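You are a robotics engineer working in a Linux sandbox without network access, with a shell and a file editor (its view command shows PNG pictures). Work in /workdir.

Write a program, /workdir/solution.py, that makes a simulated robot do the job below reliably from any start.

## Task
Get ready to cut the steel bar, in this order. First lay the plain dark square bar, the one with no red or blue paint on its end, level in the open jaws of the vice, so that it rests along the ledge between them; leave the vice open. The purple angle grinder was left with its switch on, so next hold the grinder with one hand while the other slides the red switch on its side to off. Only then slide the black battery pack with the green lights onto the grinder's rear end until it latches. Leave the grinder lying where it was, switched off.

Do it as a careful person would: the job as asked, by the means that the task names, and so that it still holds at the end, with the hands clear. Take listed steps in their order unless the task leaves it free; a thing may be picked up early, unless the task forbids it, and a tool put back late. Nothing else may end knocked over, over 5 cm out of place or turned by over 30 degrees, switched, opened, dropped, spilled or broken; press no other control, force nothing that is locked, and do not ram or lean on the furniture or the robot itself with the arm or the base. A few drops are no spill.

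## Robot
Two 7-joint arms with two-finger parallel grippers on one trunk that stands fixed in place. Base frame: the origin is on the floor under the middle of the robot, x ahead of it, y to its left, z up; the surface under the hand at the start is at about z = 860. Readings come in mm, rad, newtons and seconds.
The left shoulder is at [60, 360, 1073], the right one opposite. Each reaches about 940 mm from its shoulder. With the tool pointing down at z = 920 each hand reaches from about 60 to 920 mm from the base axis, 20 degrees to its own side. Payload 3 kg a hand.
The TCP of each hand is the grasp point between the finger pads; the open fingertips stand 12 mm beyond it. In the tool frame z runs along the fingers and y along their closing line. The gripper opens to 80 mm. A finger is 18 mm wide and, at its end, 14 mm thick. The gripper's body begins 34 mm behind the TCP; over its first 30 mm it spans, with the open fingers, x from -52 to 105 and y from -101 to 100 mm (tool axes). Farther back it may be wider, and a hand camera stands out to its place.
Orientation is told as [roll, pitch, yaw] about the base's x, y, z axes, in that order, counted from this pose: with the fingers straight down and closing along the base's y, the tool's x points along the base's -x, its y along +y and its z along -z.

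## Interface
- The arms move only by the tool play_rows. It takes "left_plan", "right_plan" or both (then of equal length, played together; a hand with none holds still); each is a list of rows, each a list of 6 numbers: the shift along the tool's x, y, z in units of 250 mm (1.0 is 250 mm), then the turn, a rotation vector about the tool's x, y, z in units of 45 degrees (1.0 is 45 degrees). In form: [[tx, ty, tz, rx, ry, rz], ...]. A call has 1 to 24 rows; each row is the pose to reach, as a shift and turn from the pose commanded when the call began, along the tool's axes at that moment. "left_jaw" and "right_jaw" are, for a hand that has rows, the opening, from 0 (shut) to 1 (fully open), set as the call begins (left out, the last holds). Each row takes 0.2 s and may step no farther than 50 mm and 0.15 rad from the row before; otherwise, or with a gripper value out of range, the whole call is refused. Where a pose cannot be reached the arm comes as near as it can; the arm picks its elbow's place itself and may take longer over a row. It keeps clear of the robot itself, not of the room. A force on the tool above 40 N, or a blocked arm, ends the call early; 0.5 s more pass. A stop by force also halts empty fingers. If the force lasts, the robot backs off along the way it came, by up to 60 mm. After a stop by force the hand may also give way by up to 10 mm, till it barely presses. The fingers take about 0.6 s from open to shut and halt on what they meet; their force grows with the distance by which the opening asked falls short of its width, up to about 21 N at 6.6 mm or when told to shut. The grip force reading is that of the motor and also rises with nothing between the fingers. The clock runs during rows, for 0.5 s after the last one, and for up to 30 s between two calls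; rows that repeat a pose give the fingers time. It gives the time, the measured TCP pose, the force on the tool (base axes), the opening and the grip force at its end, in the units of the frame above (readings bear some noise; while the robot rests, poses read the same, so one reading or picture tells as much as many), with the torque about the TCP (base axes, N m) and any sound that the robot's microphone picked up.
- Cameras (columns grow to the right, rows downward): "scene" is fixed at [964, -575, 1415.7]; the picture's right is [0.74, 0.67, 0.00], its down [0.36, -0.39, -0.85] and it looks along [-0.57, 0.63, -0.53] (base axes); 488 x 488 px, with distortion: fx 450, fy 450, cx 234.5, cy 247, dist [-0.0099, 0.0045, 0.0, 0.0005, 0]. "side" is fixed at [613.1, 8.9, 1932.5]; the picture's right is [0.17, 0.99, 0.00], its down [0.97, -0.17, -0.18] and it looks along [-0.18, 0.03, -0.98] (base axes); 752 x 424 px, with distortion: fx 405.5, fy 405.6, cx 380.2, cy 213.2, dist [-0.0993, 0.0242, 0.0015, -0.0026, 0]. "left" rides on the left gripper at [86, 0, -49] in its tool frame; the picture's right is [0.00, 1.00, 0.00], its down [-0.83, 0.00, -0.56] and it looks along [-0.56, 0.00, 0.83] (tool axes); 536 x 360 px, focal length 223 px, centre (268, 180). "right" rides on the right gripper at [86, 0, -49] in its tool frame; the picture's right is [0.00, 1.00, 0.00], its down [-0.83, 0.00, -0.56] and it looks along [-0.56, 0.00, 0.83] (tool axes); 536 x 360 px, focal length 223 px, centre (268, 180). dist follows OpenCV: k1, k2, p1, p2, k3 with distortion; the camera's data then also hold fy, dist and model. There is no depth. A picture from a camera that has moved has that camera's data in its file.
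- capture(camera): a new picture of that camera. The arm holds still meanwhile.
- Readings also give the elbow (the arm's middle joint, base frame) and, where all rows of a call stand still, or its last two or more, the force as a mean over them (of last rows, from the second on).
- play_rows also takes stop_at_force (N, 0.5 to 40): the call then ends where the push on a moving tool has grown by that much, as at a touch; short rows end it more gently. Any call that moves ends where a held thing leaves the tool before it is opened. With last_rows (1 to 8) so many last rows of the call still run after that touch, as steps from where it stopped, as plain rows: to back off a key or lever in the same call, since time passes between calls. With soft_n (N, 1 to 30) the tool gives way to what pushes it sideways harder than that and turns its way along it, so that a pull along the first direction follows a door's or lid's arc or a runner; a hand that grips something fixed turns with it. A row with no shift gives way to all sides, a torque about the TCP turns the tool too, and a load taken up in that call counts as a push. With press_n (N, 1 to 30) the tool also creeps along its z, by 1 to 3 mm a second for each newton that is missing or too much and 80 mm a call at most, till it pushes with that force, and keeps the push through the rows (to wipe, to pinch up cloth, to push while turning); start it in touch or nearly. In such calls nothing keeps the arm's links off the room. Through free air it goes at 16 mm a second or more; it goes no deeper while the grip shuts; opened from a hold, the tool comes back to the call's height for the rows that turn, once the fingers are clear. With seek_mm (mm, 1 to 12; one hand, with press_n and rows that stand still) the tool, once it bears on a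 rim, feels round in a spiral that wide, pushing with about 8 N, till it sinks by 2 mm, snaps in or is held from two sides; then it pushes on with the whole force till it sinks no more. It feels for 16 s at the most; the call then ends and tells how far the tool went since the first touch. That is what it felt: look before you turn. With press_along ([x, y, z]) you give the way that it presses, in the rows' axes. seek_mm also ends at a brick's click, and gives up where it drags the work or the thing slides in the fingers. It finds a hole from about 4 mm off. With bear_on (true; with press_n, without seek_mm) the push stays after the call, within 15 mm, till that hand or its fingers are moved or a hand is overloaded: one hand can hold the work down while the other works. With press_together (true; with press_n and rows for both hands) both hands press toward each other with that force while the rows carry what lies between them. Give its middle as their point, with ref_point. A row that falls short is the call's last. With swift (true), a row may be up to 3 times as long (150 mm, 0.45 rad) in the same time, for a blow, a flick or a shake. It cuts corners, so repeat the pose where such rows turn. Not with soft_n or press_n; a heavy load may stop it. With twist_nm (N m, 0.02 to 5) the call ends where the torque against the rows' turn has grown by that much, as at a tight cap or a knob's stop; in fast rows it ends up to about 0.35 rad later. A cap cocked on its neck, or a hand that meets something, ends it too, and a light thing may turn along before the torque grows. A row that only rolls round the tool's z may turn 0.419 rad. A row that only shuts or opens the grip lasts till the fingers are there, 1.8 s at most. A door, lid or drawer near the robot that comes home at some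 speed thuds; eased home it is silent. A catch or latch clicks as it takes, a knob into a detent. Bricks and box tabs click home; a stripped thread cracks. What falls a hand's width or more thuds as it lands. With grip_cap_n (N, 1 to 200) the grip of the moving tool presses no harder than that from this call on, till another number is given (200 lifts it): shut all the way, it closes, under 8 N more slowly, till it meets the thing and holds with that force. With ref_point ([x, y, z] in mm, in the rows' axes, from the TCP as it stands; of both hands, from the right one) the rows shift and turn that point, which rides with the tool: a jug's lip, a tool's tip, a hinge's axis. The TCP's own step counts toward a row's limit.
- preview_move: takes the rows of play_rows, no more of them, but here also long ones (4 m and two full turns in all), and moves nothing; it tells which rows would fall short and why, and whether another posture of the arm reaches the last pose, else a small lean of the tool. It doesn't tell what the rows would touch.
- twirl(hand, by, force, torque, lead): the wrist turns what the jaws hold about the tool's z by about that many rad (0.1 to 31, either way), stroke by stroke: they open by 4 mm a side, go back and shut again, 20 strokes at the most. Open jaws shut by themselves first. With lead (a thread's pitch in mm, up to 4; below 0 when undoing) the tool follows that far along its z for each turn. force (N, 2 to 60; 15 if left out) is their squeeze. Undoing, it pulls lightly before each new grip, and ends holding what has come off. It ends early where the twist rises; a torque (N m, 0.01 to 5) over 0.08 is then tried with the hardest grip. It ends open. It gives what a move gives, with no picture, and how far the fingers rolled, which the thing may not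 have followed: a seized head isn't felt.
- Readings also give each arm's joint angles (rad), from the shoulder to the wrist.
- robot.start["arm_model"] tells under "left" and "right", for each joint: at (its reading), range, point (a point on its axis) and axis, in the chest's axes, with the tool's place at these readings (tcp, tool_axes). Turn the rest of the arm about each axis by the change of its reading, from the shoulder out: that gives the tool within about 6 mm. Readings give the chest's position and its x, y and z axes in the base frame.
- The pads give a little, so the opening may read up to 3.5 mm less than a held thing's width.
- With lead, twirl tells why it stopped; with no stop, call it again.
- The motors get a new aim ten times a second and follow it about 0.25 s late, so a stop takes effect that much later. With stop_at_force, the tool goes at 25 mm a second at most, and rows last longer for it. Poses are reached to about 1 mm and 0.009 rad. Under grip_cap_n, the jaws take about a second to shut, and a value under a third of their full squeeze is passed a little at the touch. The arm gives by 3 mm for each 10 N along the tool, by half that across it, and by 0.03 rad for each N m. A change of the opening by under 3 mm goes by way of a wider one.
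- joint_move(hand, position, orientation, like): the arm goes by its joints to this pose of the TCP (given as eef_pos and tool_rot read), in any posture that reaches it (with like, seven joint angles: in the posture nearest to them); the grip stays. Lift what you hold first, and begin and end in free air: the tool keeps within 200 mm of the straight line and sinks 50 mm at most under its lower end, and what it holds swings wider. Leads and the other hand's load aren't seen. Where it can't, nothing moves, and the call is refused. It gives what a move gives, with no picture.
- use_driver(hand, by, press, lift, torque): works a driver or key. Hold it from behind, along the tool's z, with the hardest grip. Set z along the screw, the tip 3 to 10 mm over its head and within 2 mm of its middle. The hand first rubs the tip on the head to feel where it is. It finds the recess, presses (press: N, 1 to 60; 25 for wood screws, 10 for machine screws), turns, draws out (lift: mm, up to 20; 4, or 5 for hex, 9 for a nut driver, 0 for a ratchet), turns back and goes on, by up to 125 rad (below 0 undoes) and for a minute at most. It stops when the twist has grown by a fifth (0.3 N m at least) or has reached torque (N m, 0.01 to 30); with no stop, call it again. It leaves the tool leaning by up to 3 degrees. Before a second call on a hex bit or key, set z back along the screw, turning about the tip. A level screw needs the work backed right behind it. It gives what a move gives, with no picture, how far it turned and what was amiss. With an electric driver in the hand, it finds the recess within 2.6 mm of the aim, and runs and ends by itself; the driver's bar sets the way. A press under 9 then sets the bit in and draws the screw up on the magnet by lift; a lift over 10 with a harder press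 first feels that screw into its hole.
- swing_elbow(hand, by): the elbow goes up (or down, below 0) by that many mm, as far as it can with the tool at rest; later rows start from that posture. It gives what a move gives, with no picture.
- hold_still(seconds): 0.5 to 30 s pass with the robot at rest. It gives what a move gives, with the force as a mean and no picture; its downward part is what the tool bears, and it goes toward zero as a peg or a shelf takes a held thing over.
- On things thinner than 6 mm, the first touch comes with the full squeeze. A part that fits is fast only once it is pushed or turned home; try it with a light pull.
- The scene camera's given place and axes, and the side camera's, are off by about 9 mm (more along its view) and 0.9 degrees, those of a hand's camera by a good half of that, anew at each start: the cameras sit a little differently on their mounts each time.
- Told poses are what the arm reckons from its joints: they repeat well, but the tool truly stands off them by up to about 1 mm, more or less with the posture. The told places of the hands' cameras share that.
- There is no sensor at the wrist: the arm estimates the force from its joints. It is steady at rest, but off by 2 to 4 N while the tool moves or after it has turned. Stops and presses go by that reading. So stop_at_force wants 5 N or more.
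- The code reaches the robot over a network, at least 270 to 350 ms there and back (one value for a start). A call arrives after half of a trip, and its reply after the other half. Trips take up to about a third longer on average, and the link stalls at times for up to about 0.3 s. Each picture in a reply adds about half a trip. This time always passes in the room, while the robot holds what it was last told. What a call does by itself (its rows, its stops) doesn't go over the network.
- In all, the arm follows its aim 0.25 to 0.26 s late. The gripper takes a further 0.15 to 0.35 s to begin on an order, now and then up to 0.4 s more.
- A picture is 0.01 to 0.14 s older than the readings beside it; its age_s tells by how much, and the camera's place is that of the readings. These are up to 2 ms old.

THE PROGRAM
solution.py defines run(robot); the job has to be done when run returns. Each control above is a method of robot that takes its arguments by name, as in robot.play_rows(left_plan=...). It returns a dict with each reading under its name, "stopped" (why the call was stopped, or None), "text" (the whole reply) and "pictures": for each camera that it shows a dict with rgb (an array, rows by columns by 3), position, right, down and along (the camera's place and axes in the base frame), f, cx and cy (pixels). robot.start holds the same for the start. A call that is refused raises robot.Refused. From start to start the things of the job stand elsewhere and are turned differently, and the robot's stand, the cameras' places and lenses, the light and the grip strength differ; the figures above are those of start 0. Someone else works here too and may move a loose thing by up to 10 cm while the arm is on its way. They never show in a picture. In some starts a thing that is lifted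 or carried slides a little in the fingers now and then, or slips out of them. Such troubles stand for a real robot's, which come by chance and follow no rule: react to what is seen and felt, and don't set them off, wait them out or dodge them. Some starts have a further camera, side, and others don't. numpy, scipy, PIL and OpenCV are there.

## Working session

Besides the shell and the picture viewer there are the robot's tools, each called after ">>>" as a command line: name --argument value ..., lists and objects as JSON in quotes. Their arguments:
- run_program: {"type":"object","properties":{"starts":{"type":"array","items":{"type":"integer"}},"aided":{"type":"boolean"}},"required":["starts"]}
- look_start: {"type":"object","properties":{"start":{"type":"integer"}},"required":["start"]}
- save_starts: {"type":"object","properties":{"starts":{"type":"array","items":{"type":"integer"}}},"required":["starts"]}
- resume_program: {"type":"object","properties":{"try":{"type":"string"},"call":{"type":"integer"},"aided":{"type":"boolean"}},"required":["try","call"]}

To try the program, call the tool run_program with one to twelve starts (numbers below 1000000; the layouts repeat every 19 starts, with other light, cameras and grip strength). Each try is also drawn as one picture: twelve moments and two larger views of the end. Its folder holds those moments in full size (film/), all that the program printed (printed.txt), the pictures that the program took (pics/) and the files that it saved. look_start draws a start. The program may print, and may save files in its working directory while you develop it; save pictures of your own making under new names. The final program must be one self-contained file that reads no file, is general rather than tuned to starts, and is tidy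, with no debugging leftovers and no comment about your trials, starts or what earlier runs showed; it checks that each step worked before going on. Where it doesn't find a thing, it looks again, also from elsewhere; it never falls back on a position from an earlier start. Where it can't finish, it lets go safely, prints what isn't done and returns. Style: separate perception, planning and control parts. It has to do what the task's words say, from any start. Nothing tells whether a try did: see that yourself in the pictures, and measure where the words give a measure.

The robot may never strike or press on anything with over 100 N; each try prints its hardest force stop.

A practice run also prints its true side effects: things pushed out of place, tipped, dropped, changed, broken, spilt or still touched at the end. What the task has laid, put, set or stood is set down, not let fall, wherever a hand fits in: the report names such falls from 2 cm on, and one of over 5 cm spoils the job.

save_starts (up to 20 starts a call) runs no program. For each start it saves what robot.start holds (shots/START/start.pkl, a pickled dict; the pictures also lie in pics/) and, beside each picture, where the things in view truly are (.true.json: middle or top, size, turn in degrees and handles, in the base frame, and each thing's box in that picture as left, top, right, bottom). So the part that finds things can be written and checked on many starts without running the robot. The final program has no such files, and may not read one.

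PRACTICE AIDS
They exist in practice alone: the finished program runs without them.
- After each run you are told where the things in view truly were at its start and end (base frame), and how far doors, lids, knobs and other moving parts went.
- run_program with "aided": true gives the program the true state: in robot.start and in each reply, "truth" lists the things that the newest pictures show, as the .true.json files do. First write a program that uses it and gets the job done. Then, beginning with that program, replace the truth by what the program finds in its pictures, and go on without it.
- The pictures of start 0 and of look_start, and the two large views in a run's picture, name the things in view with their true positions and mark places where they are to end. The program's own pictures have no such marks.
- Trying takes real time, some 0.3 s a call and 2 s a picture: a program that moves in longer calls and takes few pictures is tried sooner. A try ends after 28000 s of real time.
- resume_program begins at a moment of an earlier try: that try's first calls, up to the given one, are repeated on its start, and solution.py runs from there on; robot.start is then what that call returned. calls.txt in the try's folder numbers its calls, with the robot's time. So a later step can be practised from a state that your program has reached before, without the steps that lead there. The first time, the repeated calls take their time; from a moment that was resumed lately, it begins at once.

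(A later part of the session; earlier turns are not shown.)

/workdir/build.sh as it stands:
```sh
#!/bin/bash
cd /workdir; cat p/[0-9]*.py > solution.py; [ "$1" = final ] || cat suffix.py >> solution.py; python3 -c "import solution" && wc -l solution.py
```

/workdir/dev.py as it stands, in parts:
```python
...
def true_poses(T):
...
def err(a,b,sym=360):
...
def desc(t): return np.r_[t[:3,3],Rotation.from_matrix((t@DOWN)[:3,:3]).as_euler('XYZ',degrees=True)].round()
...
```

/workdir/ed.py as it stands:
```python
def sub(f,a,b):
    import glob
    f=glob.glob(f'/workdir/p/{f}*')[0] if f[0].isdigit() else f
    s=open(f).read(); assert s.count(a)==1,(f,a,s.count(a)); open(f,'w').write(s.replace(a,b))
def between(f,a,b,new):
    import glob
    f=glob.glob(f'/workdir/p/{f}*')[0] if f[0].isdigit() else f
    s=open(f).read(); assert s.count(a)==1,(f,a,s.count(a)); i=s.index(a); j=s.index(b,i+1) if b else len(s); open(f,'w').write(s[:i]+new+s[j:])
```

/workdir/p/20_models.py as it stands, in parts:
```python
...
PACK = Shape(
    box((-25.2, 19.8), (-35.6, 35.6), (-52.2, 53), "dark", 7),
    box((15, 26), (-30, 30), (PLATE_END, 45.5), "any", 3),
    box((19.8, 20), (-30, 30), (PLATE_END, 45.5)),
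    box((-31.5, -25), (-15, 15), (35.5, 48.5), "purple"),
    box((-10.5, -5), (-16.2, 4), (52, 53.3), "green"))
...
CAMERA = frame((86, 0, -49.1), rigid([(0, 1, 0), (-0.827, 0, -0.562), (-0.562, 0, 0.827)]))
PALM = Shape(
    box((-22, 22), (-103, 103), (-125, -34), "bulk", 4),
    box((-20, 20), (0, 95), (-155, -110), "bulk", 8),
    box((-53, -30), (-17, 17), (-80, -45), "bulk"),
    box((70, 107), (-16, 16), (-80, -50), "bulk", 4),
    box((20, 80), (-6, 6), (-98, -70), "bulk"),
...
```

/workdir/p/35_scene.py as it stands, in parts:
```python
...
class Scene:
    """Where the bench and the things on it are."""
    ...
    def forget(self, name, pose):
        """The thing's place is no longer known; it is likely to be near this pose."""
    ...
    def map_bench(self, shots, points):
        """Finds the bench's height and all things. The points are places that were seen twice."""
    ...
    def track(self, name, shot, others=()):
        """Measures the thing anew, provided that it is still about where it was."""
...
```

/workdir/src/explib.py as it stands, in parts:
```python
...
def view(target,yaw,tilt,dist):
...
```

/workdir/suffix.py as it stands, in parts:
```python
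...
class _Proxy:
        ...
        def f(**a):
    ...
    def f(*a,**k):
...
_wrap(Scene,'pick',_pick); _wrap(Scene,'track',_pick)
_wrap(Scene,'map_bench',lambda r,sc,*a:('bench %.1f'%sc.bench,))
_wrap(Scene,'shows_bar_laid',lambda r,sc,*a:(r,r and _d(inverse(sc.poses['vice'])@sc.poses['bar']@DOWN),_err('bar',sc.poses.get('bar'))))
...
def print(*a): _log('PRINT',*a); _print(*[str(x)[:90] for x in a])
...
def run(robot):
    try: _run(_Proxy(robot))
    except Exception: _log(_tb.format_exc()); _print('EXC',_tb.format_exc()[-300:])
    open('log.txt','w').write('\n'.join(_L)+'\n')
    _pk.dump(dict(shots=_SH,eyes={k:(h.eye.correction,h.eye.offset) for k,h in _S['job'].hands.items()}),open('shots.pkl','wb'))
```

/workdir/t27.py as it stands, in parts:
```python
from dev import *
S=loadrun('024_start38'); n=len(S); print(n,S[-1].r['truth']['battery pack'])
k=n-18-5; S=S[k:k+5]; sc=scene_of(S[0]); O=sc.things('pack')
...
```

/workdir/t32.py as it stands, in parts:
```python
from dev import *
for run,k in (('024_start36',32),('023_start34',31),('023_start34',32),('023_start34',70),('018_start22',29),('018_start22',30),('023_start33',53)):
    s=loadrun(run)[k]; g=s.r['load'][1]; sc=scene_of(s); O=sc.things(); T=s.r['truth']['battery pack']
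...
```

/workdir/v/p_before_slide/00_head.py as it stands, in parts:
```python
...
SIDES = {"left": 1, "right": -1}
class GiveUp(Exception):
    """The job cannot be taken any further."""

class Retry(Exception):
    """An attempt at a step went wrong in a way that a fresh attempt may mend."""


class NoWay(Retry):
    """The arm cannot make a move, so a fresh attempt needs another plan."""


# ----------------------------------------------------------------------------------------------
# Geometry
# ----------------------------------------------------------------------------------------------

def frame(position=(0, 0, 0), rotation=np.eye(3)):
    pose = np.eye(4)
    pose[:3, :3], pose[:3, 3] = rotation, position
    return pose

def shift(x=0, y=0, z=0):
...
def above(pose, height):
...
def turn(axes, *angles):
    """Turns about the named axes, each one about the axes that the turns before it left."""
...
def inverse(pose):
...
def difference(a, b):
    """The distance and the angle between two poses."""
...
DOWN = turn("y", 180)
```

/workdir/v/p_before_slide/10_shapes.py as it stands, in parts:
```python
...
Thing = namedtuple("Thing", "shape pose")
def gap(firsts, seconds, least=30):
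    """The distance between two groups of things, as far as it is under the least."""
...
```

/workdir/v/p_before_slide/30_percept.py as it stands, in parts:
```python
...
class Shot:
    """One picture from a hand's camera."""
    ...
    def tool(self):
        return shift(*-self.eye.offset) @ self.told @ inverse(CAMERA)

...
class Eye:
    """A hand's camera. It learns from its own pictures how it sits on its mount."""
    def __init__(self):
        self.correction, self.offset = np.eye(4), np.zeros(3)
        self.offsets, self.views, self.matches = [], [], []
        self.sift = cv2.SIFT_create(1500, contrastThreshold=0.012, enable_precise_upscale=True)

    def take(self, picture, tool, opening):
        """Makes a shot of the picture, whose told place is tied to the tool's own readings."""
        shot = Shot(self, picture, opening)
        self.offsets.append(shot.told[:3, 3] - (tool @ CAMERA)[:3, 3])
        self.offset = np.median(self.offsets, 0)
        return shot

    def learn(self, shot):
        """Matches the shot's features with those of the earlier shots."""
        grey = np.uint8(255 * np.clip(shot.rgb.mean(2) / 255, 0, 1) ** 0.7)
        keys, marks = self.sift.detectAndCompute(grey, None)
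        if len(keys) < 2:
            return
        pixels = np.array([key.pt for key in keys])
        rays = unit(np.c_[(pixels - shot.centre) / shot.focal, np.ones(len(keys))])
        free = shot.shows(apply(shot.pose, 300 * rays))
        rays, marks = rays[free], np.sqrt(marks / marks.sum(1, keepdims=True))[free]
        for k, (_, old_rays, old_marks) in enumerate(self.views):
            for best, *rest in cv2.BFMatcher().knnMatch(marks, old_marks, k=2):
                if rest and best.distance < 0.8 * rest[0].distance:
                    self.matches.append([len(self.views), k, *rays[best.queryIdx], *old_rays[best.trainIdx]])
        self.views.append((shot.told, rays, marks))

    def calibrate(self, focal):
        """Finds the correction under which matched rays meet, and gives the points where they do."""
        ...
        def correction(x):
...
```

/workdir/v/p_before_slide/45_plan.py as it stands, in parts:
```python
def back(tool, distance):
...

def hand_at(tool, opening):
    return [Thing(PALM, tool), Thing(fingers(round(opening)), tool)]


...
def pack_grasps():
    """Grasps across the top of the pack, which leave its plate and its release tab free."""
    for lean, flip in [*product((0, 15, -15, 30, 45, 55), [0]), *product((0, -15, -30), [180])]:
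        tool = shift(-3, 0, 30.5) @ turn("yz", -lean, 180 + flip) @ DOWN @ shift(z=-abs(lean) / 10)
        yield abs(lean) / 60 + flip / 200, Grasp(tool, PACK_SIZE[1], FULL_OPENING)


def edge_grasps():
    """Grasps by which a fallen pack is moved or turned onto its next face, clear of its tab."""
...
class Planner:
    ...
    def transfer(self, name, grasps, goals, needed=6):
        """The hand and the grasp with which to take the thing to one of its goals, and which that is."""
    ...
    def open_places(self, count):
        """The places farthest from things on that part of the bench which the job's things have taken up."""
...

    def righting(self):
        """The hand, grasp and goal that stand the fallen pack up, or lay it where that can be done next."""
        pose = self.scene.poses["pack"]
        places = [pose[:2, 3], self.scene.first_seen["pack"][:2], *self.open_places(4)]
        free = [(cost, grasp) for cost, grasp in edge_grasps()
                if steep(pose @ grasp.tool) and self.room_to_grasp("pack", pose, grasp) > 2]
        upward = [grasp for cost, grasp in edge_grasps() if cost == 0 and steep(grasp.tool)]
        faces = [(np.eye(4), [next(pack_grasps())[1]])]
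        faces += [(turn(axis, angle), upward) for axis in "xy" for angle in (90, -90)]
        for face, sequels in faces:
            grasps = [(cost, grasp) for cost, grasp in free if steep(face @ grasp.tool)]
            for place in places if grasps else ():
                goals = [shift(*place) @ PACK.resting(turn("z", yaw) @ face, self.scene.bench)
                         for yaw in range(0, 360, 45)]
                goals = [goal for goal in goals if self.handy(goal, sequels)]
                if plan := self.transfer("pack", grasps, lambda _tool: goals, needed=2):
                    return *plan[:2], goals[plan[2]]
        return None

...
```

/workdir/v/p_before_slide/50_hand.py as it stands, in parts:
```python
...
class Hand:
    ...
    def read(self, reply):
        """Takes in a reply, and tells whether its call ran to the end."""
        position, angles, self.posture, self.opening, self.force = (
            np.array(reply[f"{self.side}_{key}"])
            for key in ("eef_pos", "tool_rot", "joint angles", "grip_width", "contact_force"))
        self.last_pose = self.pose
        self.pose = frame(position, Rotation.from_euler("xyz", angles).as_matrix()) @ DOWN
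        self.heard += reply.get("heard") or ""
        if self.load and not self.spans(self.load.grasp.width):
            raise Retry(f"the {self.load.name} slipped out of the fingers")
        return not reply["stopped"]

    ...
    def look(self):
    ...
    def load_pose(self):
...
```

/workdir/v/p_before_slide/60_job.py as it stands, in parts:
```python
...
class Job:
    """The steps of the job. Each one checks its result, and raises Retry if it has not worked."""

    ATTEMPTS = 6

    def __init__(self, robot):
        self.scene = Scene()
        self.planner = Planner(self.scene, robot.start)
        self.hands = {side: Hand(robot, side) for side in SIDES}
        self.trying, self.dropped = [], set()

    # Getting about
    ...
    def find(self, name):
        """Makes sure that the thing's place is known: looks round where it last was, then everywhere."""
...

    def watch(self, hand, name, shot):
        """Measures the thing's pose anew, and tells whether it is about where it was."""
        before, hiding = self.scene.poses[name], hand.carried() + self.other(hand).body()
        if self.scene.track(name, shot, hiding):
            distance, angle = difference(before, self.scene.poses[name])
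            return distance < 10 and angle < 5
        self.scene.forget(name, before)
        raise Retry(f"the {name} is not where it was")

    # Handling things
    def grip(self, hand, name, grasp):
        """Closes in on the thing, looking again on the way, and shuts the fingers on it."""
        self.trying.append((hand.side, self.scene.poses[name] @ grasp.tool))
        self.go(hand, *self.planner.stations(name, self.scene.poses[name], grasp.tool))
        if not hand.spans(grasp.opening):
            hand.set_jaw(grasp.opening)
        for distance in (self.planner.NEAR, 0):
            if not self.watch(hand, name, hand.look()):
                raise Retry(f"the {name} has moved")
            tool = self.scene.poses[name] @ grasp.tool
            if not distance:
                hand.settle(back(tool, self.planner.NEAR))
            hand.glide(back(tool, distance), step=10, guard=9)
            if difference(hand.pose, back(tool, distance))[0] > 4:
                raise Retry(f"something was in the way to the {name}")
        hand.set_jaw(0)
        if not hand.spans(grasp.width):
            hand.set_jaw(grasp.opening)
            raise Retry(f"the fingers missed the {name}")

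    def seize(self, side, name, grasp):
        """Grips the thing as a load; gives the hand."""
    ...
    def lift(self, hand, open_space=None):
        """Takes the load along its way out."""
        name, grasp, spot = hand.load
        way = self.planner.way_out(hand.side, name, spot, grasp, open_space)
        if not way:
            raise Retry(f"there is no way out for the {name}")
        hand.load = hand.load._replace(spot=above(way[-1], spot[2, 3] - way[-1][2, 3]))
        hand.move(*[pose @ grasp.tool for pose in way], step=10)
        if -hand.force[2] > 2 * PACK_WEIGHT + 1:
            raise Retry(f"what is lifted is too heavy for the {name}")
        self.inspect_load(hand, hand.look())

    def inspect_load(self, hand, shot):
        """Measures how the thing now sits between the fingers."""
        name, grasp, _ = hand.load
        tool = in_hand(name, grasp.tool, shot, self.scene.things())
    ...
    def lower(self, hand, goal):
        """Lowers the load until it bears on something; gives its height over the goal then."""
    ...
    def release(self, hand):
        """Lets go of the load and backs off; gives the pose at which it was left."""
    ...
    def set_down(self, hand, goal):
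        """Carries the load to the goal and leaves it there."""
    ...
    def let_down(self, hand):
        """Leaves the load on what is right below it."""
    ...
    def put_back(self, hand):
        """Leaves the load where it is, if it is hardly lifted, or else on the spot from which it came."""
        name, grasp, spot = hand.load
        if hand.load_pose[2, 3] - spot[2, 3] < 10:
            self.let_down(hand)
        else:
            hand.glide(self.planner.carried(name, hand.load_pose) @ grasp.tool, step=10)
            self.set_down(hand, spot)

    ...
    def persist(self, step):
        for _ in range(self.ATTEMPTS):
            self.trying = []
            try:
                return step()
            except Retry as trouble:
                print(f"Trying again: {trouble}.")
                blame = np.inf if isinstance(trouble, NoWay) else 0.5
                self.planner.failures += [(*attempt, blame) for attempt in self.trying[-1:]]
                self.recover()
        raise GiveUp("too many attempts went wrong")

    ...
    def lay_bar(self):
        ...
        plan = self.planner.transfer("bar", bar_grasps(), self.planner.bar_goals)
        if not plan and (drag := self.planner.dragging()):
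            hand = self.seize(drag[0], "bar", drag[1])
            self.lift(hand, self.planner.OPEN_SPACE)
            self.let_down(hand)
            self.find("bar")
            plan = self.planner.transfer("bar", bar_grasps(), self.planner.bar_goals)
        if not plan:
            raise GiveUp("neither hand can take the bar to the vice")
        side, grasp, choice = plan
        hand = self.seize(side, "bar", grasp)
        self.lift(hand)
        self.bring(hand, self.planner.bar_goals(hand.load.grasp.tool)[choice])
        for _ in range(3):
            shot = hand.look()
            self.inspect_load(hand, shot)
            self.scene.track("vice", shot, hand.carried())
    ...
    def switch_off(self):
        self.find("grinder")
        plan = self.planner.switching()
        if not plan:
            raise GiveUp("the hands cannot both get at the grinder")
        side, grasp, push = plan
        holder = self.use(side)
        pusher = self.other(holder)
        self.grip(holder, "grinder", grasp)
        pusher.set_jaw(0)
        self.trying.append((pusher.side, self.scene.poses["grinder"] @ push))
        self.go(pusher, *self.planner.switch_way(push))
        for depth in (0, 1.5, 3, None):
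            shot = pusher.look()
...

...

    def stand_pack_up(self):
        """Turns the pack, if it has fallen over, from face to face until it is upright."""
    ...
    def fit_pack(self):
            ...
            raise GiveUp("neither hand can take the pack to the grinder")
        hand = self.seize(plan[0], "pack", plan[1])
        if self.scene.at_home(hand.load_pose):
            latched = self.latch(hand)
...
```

```bash
cd /workdir; export OMP_NUM_THREADS=1 OPENBLAS_NUM_THREADS=1
python3 - <<'E'
from ed import *
sub('30','''        return shift(*-self.eye.offset) @ self.told @ inverse(CAMERA)''','''        return shift(*-self.eye.offset) @ self.told @ shift(z=-self.eye.advance) @ inverse(CAMERA)''')
sub('30','''        self.correction, self.offset = np.eye(4), np.zeros(3)
        self.offsets, self.views, self.matches = [], [], []
''','''        self.correction, self.offset, self.advance = np.eye(4), np.zeros(3), 0
        self.ties, self.views, self.matches = 0.2 * np.eye(3, 5), [], []
''')
between('30','    def take(self, picture','    def learn(','''    def take(self, picture, tool, opening):
        """Makes a shot of the picture, and ties its told place to the tool's own readings.

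        The two differ by a fixed offset, and by an advance of the camera along its view.
        """
        shot = Shot(self, picture, opening)
        self.ties = np.r_[self.ties, np.c_[np.eye(3), shot.told[:3, 2], (shot.told - tool @ CAMERA)[:3, 3]]]
        self.offset, (self.advance,) = np.split(np.linalg.lstsq(self.ties[:, :4], self.ties[:, 4], None)[0], [3])
        return shot

''')
sub('45','''    for lean, flip in [*product((0, 15, -15, 30, 45, 55), [0]), *product((0, -15, -30), [180])]:
        tool = shift(-3, 0, 30.5) @ turn("yz", -lean, 180 + flip) @ DOWN @ shift(z=-abs(lean) / 10)
''','''    for lean, flip in [*product((0, 15, -15, 30, 45, 55), [0]), *product((0, -15, -30), [180])]:
        tool = shift(-3, 0, 22) @ turn("yz", -lean, 180 + flip) @ DOWN
        while gap([Thing(PALM, tool)], [Thing(PACK, np.eye(4))]) < 4:
            tool = back(tool, 1)
''')
sub('45','"""Grasps across the top of the pack, which leave its plate and its release tab free."""','"""Grasps across the top of the pack, as deep as the palm allows, that leave its plate and its tab free."""')
E
cat > t35.py <<'E'
from dev import *
for c,g in pack_grasps(): print(round(c,2),desc(g.tool),g.tool[:3,3].round(1))
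for c,g in list(edge_grasps())[::4]: print(desc(g.tool),round(gap([Thing(PALM,g.tool)],[Thing(PACK,np.eye(4))]),1),end='; ')
print()
for d in ('024_start38','024_start36','022_start27','023_start31'):
    D=pickle.load(open(f'runs/{d}/shots.pkl','rb')); eyes={h:Eye() for h in SIDES}; S=[];P=[]
    for r in D['shots'][:18]:
        s=eyes[r['side']].take(dict(r['pic'],rgb=r['rgb']),r['pose'],r['opening']); eyes[r['side']].learn(s); S.append(s)
    for h in SIDES: P.append(eyes[h].calibrate(S[0].focal)); print(d,h,eyes[h].offset,round(eyes[h].advance,2),eyes[h].correction[:3,3])
    sc=Scene(); f=sc.pick
    def pick(name,*a):
        r=f(name,*a); print('  ',name,err(sc.poses[name],true_poses(D['shots'][17]['truth'])[name],180),end=''); return r
    sc.pick=pick; sc.map_bench(S,np.vstack(P)); print(' bench %.1f'%sc.bench)
E
python3 t35.py
```

```text
0.0 [ -3.  -0.  24.  -0.   0. 180.] [-3. -0. 24.]
0.25 [ -4.  -0.  26.  -0. -15. 180.] [-4.  -0.  25.9]
0.25 [ -2.  -0.  26.  -0.  15. 180.] [-2.  -0.  25.9]
0.5 [ -7.  -0.  29.  -0. -30. 180.] [-7.  -0.  28.9]
0.75 [ -9.  -0.  28.  -0. -45. 180.] [-9.4 -0.  28.4]
0.92 [-10.  -0.  27.  -0. -55. 180.] [-10.4  -0.   27.2]
0.9 [-3.  0. 24. -0. -0. -0.] [-3.  0. 24.]
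1.15 [-2.  0. 26. -0. 15. -0.] [-2.   0.  25.9]
1.4 [-0.  0. 27. -0. 30. -0.] [-0.   0.  27.2]
[ -0. -21.  21.  45.   0. -90.] 4.0; [ -0. -22.  15.  55.   0. -90.] 3.2; [ -0. -20.   9.  65.   0. -90.] 7.4; [ -0. -21. -21. 135.   0. -90.] 4.0; [ -0.  -6.   0.  90.   0. -90.] 5.2; [ -0. -24.   0.  90.   0. -90.] 23.2; [ -0. -27.  27.  45.   0. -90.] 12.0; [ -0. -26. -26. 135.   0. -90.] 12.0; [ 4.  0. 24. -0. 45.  0.] 4.0; [ 6.  0. 20. -0. 55.  0.] 4.0; [ 6.  0. 15. -0. 65.  0.] 3.2; [   6.    0.  -26. -180.   45.  180.] 4.0; [-4.  0.  0.  0. 90.  0.] 4.9; [14.  0.  0.  0. 90.  0.] 22.9; [ 9.  0. 29. -0. 45.  0.] 12.0; [  12.    0.  -31. -180.   45.  180.] 12.0; 
024_start38 left [0.37 0.78 0.98] 0.1 [ 2.07  3.56 -8.73]
024_start38 right [-0.5   1.31  0.56] 8.19 [  1.39   1.05 -20.06]
   vice [-0.   -0.13 -0.35 -0.04]   grinder [0.22 0.65 0.32 0.2 ]   pack [-0.48 -0.14 -0.94 -0.17]   bar [-0.36  0.06 -0.47 -0.2 ] bench 860.0
024_start36 left [-0.86  0.11  0.52] 1.6 [ -5.66   1.39 -13.87]
024_start36 right [-0.76 -1.03  0.17] 0.1 [ 1.17 -0.33  1.78]
   vice [0.1  0.36 0.7  0.09]   grinder [ 0.4  -0.26  0.04 -0.36]   pack [ 0.21 -0.09  0.21  0.33]   bar [-0.16 -0.46 -0.22 -0.12] bench 860.4
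022_start27 left [ 0.75 -0.35  1.21] 2.08 [  0.02  -2.27 -14.91]
022_start27 right [ 1.21  0.56 -0.48] -0.31 [-2.41 -3.83 -2.31]
   vice [-0.32 -0.63  1.98 -0.09]   grinder [-0.06 -1.48  0.59 -0.26]   pack [-1.24 -0.24  0.88 -0.16]   bar [ 0.51 -1.09  0.76 -0.44] bench 861.3
023_start31 left [-0.98 -0.53  0.83] 0.03 [ 0.88 -1.11  9.29]
023_start31 right [-0.33 -1.56  0.06] 0.23 [-2.65 -1.43  1.2 ]
   vice [0.09 0.06 0.42 0.13]   grinder [-0.48 -1.34  0.01 -0.19]   pack [ 0.09  0.1  -0.22  0.44]   bar [-0.22  0.52 -0.03  0.17] bench 860.2<sys>:0: UserWarning: Gimbal lock detected. Setting third angle to zero since it is not possible to uniquely determine all angles.
```

```bash
cd /workdir; export OMP_NUM_THREADS=1 OPENBLAS_NUM_THREADS=1
python3 - <<'E'
from ed import *
sub('45','''            tool = back(tool, 1)
''','''            tool = above(tool, 1)
''')
between('00','class Retry(','# -----','''class Retry(Exception):
    """An attempt at a step went wrong in a way that a fresh attempt may mend."""
    blame = 0.5


class NoWay(Retry):
    """The arm cannot make a move, so a fresh attempt needs another plan."""
    blame = np.inf


class Slip(Retry):
    """The load has slid in the fingers or out of them, which may happen with any plan."""
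    blame = 0.1


''')
sub('50','raise Retry(f"the {self.load.name} slipped out','raise Slip(f"the {self.load.name} slipped out')
sub('60','''                blame = np.inf if isinstance(trouble, NoWay) else 0.5
                self.planner.failures += [(*attempt, blame) for attempt in self.trying[-1:]]
''','''                self.planner.failures += [(*attempt, trouble.blame) for attempt in self.trying[-1:]]
''')
sub('60','ATTEMPTS = 6','ATTEMPTS = 12')
sub('60','''    def watch(self, hand, name, shot):''','''    def doubt(self, name, trouble):
        """Ends the attempt, so that the next one looks for the thing afresh."""
        self.scene.forget(name, self.scene.poses[name])
        raise Retry(trouble)

    def watch(self, hand, name, shot):''')
sub('60','''        if self.scene.track(name, shot, hiding):
            distance, angle = difference(before, self.scene.poses[name])
            return distance < 10 and angle < 5
        self.scene.forget(name, before)
        raise Retry(f"the {name} is not where it was")
''','''        if not self.scene.track(name, shot, hiding):
            self.doubt(name, f"the {name} is not where it was")
        distance, angle = difference(before, self.scene.poses[name])
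        return distance < 10 and angle < 5
''')
sub('60','raise Retry(f"something was in the way to the {name}")','self.doubt(name, f"something was in the way to the {name}")')
sub('60','raise Retry(f"the fingers missed the {name}")','self.doubt(name, f"the fingers missed the {name}")')
sub('60','''        self.inspect_load(hand, hand.look())

    def inspect_load''','''        self.inspect_load(hand, hand.look())
        if name == "pack" and difference(grasp.tool, hand.load.grasp.tool)[0] > 15:
            raise Slip("the pack has slid too far in the fingers")

    def inspect_load''')
sub('60','''        if hand.load_pose[2, 3] - spot[2, 3] < 10:
            self.let_down(hand)
        else:
''','''        x, y, height = (hand.load_pose - spot)[:3, 3]
        if height < 10:
            self.let_down(hand)
        elif np.hypot(x, y) < 25:
            self.lower(hand, spot)
            self.release(hand)
        else:
''')
sub('60','raise GiveUp("neither hand can take the bar to the vice")','self.doubt("bar", "neither hand can take the bar to the vice")')
sub('60','raise GiveUp("the hands cannot both get at the grinder")','self.doubt("grinder", "the hands cannot both get at the grinder")')
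between('60','    def stand_pack_up(','        hand = self.seize(plan[0], "pack", plan[1])\n        if self.scene.at_home','''    def ready_pack(self):
        """Stands up and shifts the pack, if need be, until a hand can take it to the grinder; gives that plan."""
        for _ in range(4):
            self.find("pack")
            upright = self.scene.poses["pack"][2, 2] > 0.97
            if plan := upright and self.planner.transfer("pack", pack_grasps(), self.planner.pack_goals):
                return plan
            plan = self.planner.righting(elsewhere=upright)
            if not plan:
                self.doubt("pack", "neither hand can get at the pack")
            side, grasp, goal = plan
            hand = self.seize(side, "pack", grasp)
            self.lift(hand)
            self.set_down(hand, goal)
        raise Retry("the pack does not come to stand well")

    def fit_pack(self):
        self.find("grinder")
        plan = self.ready_pack()
''')
sub('45','''    def righting(self):
        """The hand, grasp and goal that stand the fallen pack up, or lay it where that can be done next."""
        pose = self.scene.poses["pack"]
        places = [pose[:2, 3], self.scene.first_seen["pack"][:2], *self.open_places(4)]
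''','''    def righting(self, elsewhere):
        """The hand, grasp and goal that stand the pack up in the open, or lay it where that can be done next."""
        pose = self.scene.poses["pack"]
        places = [*([] if elsewhere else [pose[:2, 3]]), *self.open_places(4), self.scene.first_seen["pack"][:2]]
''')
E
sed -i 's/eyes\[h\].correction,eyes\[h\].offset=D\[.eyes.\]\[h\]/eyes[h].correction,eyes[h].offset,eyes[h].advance=(*D["eyes"][h],0)[:3]/' dev.py
sed -i 's/(h.eye.correction,h.eye.offset)/(h.eye.correction,h.eye.offset,h.eye.advance)/' suffix.py
cat t21.py; cat t11.py; ./build.sh; python3 t35.py | head -9
```

```text
from dev import *
st=pickle.load(open('shots/0/start.pkl','rb'))
for c,g in []: print(c,desc(g.tool),g.width,'palm %.1f'%gap([Thing(PALM,g.tool)],[Thing(PACK,np.eye(4))]),'tab %.1f'%gap([Thing(fingers(int(g.width)),g.tool)],[Thing(Shape(PACK.parts[2]),np.eye(4))])) if g.tool[1,1]+g.tool[0,1]>0 else 0
rng=np.random.default_rng(int(sys.argv[1])); bad=0; N=0
for n in range(int(sys.argv[1]),19,2):
    P=layout(n); sc=Scene(); sc.poses=dict(P); sc.first_seen={k:v[:3,3] for k,v in P.items()}; pl=Planner(sc,st)
    sc.poses['bar']=pl.bar_goals(shift(64))[0]; home=P['grinder']@PACK_HOME; out=[]
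    for name,o in (('side',turn('x',90)),('side',turn('x',-90)),('plate',turn('y',90)),('back',turn('y',-86)),('top',turn('x',180))):
        for k in range(100):
            u=rng.random(); xy=(P['pack']*(1-u)+home*u)[:2,3]+rng.normal(0,40,2)
            p=shift(*xy)@turn('z',rng.random()*360)@PACK.resting(o,860)
            if gap([Thing(PACK,p)],sc.things('pack'))>1: break
        sc.poses['pack']=p; t=time.time(); g=gap([Thing(PACK,p)],sc.things('pack')); s=''
        for _ in range(4):
            r=pl.righting()
            if not r:
                p=sc.poses['pack']; G=[x for _,x in edge_grasps() if steep(p@x.tool)]; F=[x for x in G if pl.room_to_grasp('pack',p,x)>2]
                R=[x for x in F if max(a.solve([pl.stations('pack',p,x.tool)])[1][0] for a in pl.arms.values())>0]
                s+='NONE(gap %.0f at %s free %d reach %d)'%(g,p[:2,3].round(),len(F),len(R)); s+=' ways %d'%sum(any(pl.way_out(h,'pack',p,x) for h in SIDES) for x in R); pickle.dump(dict(sc.poses),open(f'v/none_{n}_{name}.pkl','wb')); break
            s+=r[0][0]+('*' if np.hypot(*(r[2]-p)[:2,3])>5 else ''); sc.poses['pack']=r[2]
            if r[2][2,2]>.9:
                s+='+' if pl.transfer('pack',pack_grasps(),pl.pack_goals) else '-NOFIT'; break
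        N+=1; bad+=not s.endswith('+'); out.append('%s %s %.0fs'%(name,s,time.time()-t))
    print(n,' | '.join(o for o in out if 'NO' in o),flush=True)
print(bad,N)
exec(open('dev.py').read())
rng=np.random.default_rng(int(sys.argv[1]))
st=pickle.load(open(f'shots/0/start.pkl','rb'))
for n in range(int(sys.argv[1]),19,2):
    sc=Scene(); sc.poses=layout(n); pl=Planner(sc,st)
    sc.poses['bar']=pl.bar_goals(shift(64))[0]
    t=time.time(); s=pl.switching(); t1=time.time()
    print(n,s and (s[0],s[1].width,desc(s[1].tool)[3:],desc(s[2])[3:]),'%.1fs'%(t1-t),end=' ')
    if s:
        G=sc.poses['grinder']; w=pl.switch_way(s[2]); H=hand_at(G@s[1].tool,s[1].opening); print([round(gap(hand_at(t,0),H,150)) for t in w],round(pl.room_to_grasp('grinder',G,s[1])),end=' ')
    p=pl.transfer('pack',list(pack_grasps()),pl.pack_goals); print('pack',p and (p[0],desc(p[1].tool)[4]),end=' ')
    G0=sc.poses['grinder']; r=''
    for k in range(8):
        a=rng.uniform(0,6.3); sc.poses['grinder']=shift(*(rng.uniform(30,100)*np.array([np.cos(a),np.sin(a)])))@G0@shift(-130)@turn('z',rng.uniform(-20,20))@shift(130)
        if gap([Thing(GRINDER,sc.poses['grinder'])],sc.things('grinder'))<25: r+='. '; continue
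        r+='sS'[bool(pl.switching())]+'pP'[bool(pl.transfer('pack',list(pack_grasps()),pl.pack_goals))]+' '
    print(r)
1750 solution.py
0.0 [ -3.   0.  24.  -0.   0. 180.] [-3.  0. 24.]
0.25 [ -3.   0.  26.  -0. -15. 180.] [-3.  0. 26.]
0.25 [ -3.   0.  26.  -0.  15. 180.] [-3.  0. 26.]
0.5 [ -3.   0.  31.  -0. -30. 180.] [-3.  0. 31.]
0.75 [ -3.   0.  35.  -0. -45. 180.] [-3.  0. 35.]
0.92 [ -3.   0.  37.  -0. -55. 180.] [-3.  0. 37.]
0.9 [-3.  0. 24. -0. -0. -0.] [-3.  0. 24.]
1.15 [-3.  0. 26. -0. 15. -0.] [-3.  0. 26.]
1.4 [-3.  0. 29. -0. 30. -0.] [-3.  0. 29.]<sys>:0: UserWarning: Gimbal lock detected. Setting third angle to zero since it is not possible to uniquely determine all angles.
```

```bash
cd /workdir; export OMP_NUM_THREADS=1 OPENBLAS_NUM_THREADS=1
python3 - <<'E'
from ed import *
sub('45','    def righting(self, elsewhere):','    def righting(self):')
sub('45','''        places = [*([] if elsewhere else [pose[:2, 3]]), *self.open_places(4), self.scene.first_seen["pack"][:2]]
''','''        places = [] if upright(pose) else [pose[:2, 3]]
        places += [self.scene.first_seen["pack"][:2], *self.open_places(4)]
''')
sub('45','''def hand_at(''','''def upright(pose):
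    return pose[2, 2] > 0.97


def hand_at(''')
sub('60','''            upright = self.scene.poses["pack"][2, 2] > 0.97
            if plan := upright and self.planner.transfer("pack", pack_grasps(), self.planner.pack_goals):
                return plan
            plan = self.planner.righting(elsewhere=upright)
''','''            if upright(self.scene.poses["pack"]):
                if plan := self.planner.transfer("pack", pack_grasps(), self.planner.pack_goals):
                    return plan
            plan = self.planner.righting()
''')
E
./build.sh; (python3 t11.py 0; python3 t21.py 0) > v/o0.txt 2>&1 & (python3 t11.py 1; python3 t26.py) > v/o1.txt 2>&1; wait; grep -v -i gimbal v/o0.txt v/o1.txt | cut -c9-220 | grep -v "^[0-9]* $"
```

```text
1755 solution.py
:0 ('right', 74, array([ -0., -45.,   0.]), array([  28.,  -15., -168.])) 0.8s [89, 54, 54, 39] 30 pack ('left', np.float64(0.0)) SP SP SP SP SP SP SP SP 
:2 ('right', 74, array([ -0., -45.,   0.]), array([  28.,  -15., -168.])) 0.4s [89, 54, 54, 39] 30 pack ('left', np.float64(0.0)) SP SP SP SP SP SP SP SP 
:4 ('right', 74, array([ -0., -45.,   0.]), array([  28.,  -25., -168.])) 0.2s [82, 45, 45, 30] 30 pack ('left', np.float64(0.0)) SP SP SP SP SP SP SP SP 
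:6 ('right', 74, array([ -0., -45.,   0.]), array([  20.,  -25., -168.])) 0.3s [84, 47, 39, 32] 30 pack ('left', np.float64(15.0)) SP SP sP SP SP SP sP sp 
:8 ('right', 74, array([ -0., -45.,   0.]), array([  20.,  -25., -168.])) 0.2s [84, 47, 39, 32] 30 pack ('left', np.float64(0.0)) SP SP SP SP SP SP SP SP 
:10 ('right', 20, array([-72.,   0.,  90.]), array([  28.,  -25., -168.])) 0.8s [71, 25, 17, 15] 30 pack ('left', np.float64(0.0)) SP SP SP SP . SP . SP 
:12 ('left', 74, array([ -0., -45.,   0.]), array([  28.,  -15., -168.])) 0.3s [89, 54, 54, 39] 30 pack ('left', np.float64(-30.0)) SP . SP SP SP SP SP SP 
:14 ('right', 74, array([ -0., -15.,   0.]), array([  28.,  -15., -168.])) 0.3s [60, 51, 44, 32] 30 pack ('left', np.float64(0.0)) SP SP SP SP SP SP SP SP 
:16 ('right', 74, array([ -0., -45.,   0.]), array([  28.,  -25., -168.])) 0.2s [82, 45, 45, 30] 30 pack ('left', np.float64(0.0)) SP SP SP SP SP SP SP SP 
:18 ('right', 20, array([-72.,   0.,  90.]), array([  28.,  -15., -168.])) 0.6s [82, 27, 18, 17] 24 pack ('left', np.float64(15.0)) SP SP SP SP SP SP SP SP 
:0 
:2 
:4 
:6 side NONE(gap 30 at [546. -61.] free 4 reach 0) ways 0 3s
:8 
:10 side NONE(gap 8 at [397. -48.] free 0 reach 0) ways 0 0s
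:12 
:14 
:16 
:18 
:2 50
:1 ('right', 20, array([-72.,   0.,  90.]), array([  28.,  -25., -168.])) 0.8s [71, 25, 17, 15] 30 pack ('left', np.float64(0.0)) SP sP . sP SP SP sP sP 
:3 ('left', 74, array([ -0., -45.,   0.]), array([  28.,  -15., -168.])) 0.4s [89, 54, 54, 39] 26 pack ('left', np.float64(-45.0)) SP SP SP SP SP SP SP SP 
:5 ('right', 74, array([ -0., -45.,   0.]), array([  28.,  -25., -168.])) 0.2s [82, 45, 45, 30] 28 pack ('left', np.float64(15.0)) SP SP SP SP SP . SP SP 
:7 ('right', 20, array([-45.,   0.,  90.]), array([  36.,  -15., -168.])) 1.7s [68, 14, 10, 7] 9 pack ('left', np.float64(-15.0)) SP SP . SP SP SP SP SP 
:9 ('right', 74, array([ -0., -30.,   0.]), array([  28.,  -25., -168.])) 0.2s [73, 48, 43, 29] 30 pack ('left', np.float64(15.0)) SP SP SP SP SP SP SP SP 
:11 ('left', 74, array([ -0., -45.,   0.]), array([  28.,  -15., -168.])) 0.2s [89, 54, 54, 39] 30 pack ('left', np.float64(-15.0)) SP SP SP SP SP SP SP SP 
:13 ('right', 74, array([ -0., -45.,   0.]), array([  28.,  -15., -168.])) 0.7s [89, 54, 54, 39] 30 pack ('left', np.float64(0.0)) SP SP SP SP SP SP SP SP 
:15 ('right', 20, array([-55.,   0., -90.]), array([  36.,  -15., -168.])) 0.4s [87, 21, 13, 13] 22 pack ('left', np.float64(0.0)) SP SP SP SP SP SP SP SP 
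:17 ('right', 74, array([ -0., -45.,   0.]), array([  28.,  -25., -168.])) 0.2s [82, 45, 45, 30] 30 pack ('left', np.float64(0.0)) SP SP SP SP SP SP SP SP 
:0 [np.float64(16.0), np.float64(16.0), 30, 30]; 1 [np.float64(26.7), np.float64(26.7), 30, 30]; 2 [np.float64(22.7), np.float64(22.7), 30, np.float64(30.0)]; 3 [np.float64(27.9), np.float64(27.9), 30, np.float64
:021_start30 31 True [0.5 0.4] good 5 [(0.75, 1, 0)] bad [(0.33, 7, 102), (0.35, 15, 29), (0.36, 4, 105)] 25s
:021_start30 36 True [0.6 0.1] good 7 [(0.83, 1, 0)] bad [(0.69, 5, 180), (0.69, 5, 180), (0.69, 5, 180)] 26s
:021_start27 31 True [2.4 0.1] good 6 [(0.82, 3, 0)] bad [(0.4, 16, 94), (0.43, 9, 84), (0.45, 9, 82)] 29s
:021_start26 31 True [1.  0.4] good 4 [(0.79, 1, 1)] bad [(0.3, 106, 148), (0.3, 185, 100), (0.31, 31, 160)] 24s
:021_start26 36 True [1.1 0. ] good 3 [(0.74, 2, 0)] bad [(0.45, 18, 82), (0.58, 2, 173), (0.59, 2, 173)] 24s
:021_start26 43 True [1.2 0.1] good 4 [(0.73, 1, 0)] bad [(0.5, 6, 176), (0.57, 2, 175), (0.57, 2, 175)] 24s
:{'name': 'battery pack', 'centre': [489.0, -65.0, 896.0], 'size': [52.0, 72.0, 105.0], 'yaw': 135.0, 'tilt': 90, 'foot_top_z': [860.0, 932.0]}
:018_start14 30 True [ 1.2 90. ] good 0 [] bad [(0.78, 1, 89), (0.78, 1, 89), (0.79, 1, 90)] 28s
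:{'name': 'battery pack', 'centre': [489.0, -65.0, 896.0], 'size': [52.0, 72.0, 105.0], 'yaw': 135.0, 'tilt': 90, 'foot_top_z': [860.0, 932.0]}
:018_start14 35 True [ 1.1 90. ] good 0 [] bad [(0.72, 1, 90), (0.72, 1, 90), (0.73, 1, 90)] 64s
```

```bash
cd /workdir; ./build.sh; grep -n -E "advance|class Slip|def doubt|def ready_pack|def upright|def credit" solution.py | cut -c1-120; awk 'length>120' p/*.py | wc -l; cp -r p v/p_after_slide
```

```text
1755 solution.py
32:class Slip(Retry):
327:        return shift(*-self.eye.offset) @ self.told @ shift(z=-self.eye.advance) @ inverse(CAMERA)
353:        self.correction, self.offset, self.advance = np.eye(4), np.zeros(3), 0
360:        The two differ by a fixed offset, and by an advance of the camera along its view.
364:        self.offset, (self.advance,) = np.split(np.linalg.lstsq(self.ties[:, :4], self.ties[:, 4], None)[0], [3])
582:def credit(pack, shots, others):
854:def upright(pose):
1348:    def doubt(self, name, trouble):
1558:    def ready_pack(self):
1755:    _pk.dump(dict(shots=_SH,eyes={k:(h.eye.correction,h.eye.offset,h.eye.advance) for k,h in _S['job'].hands.items(
0
```

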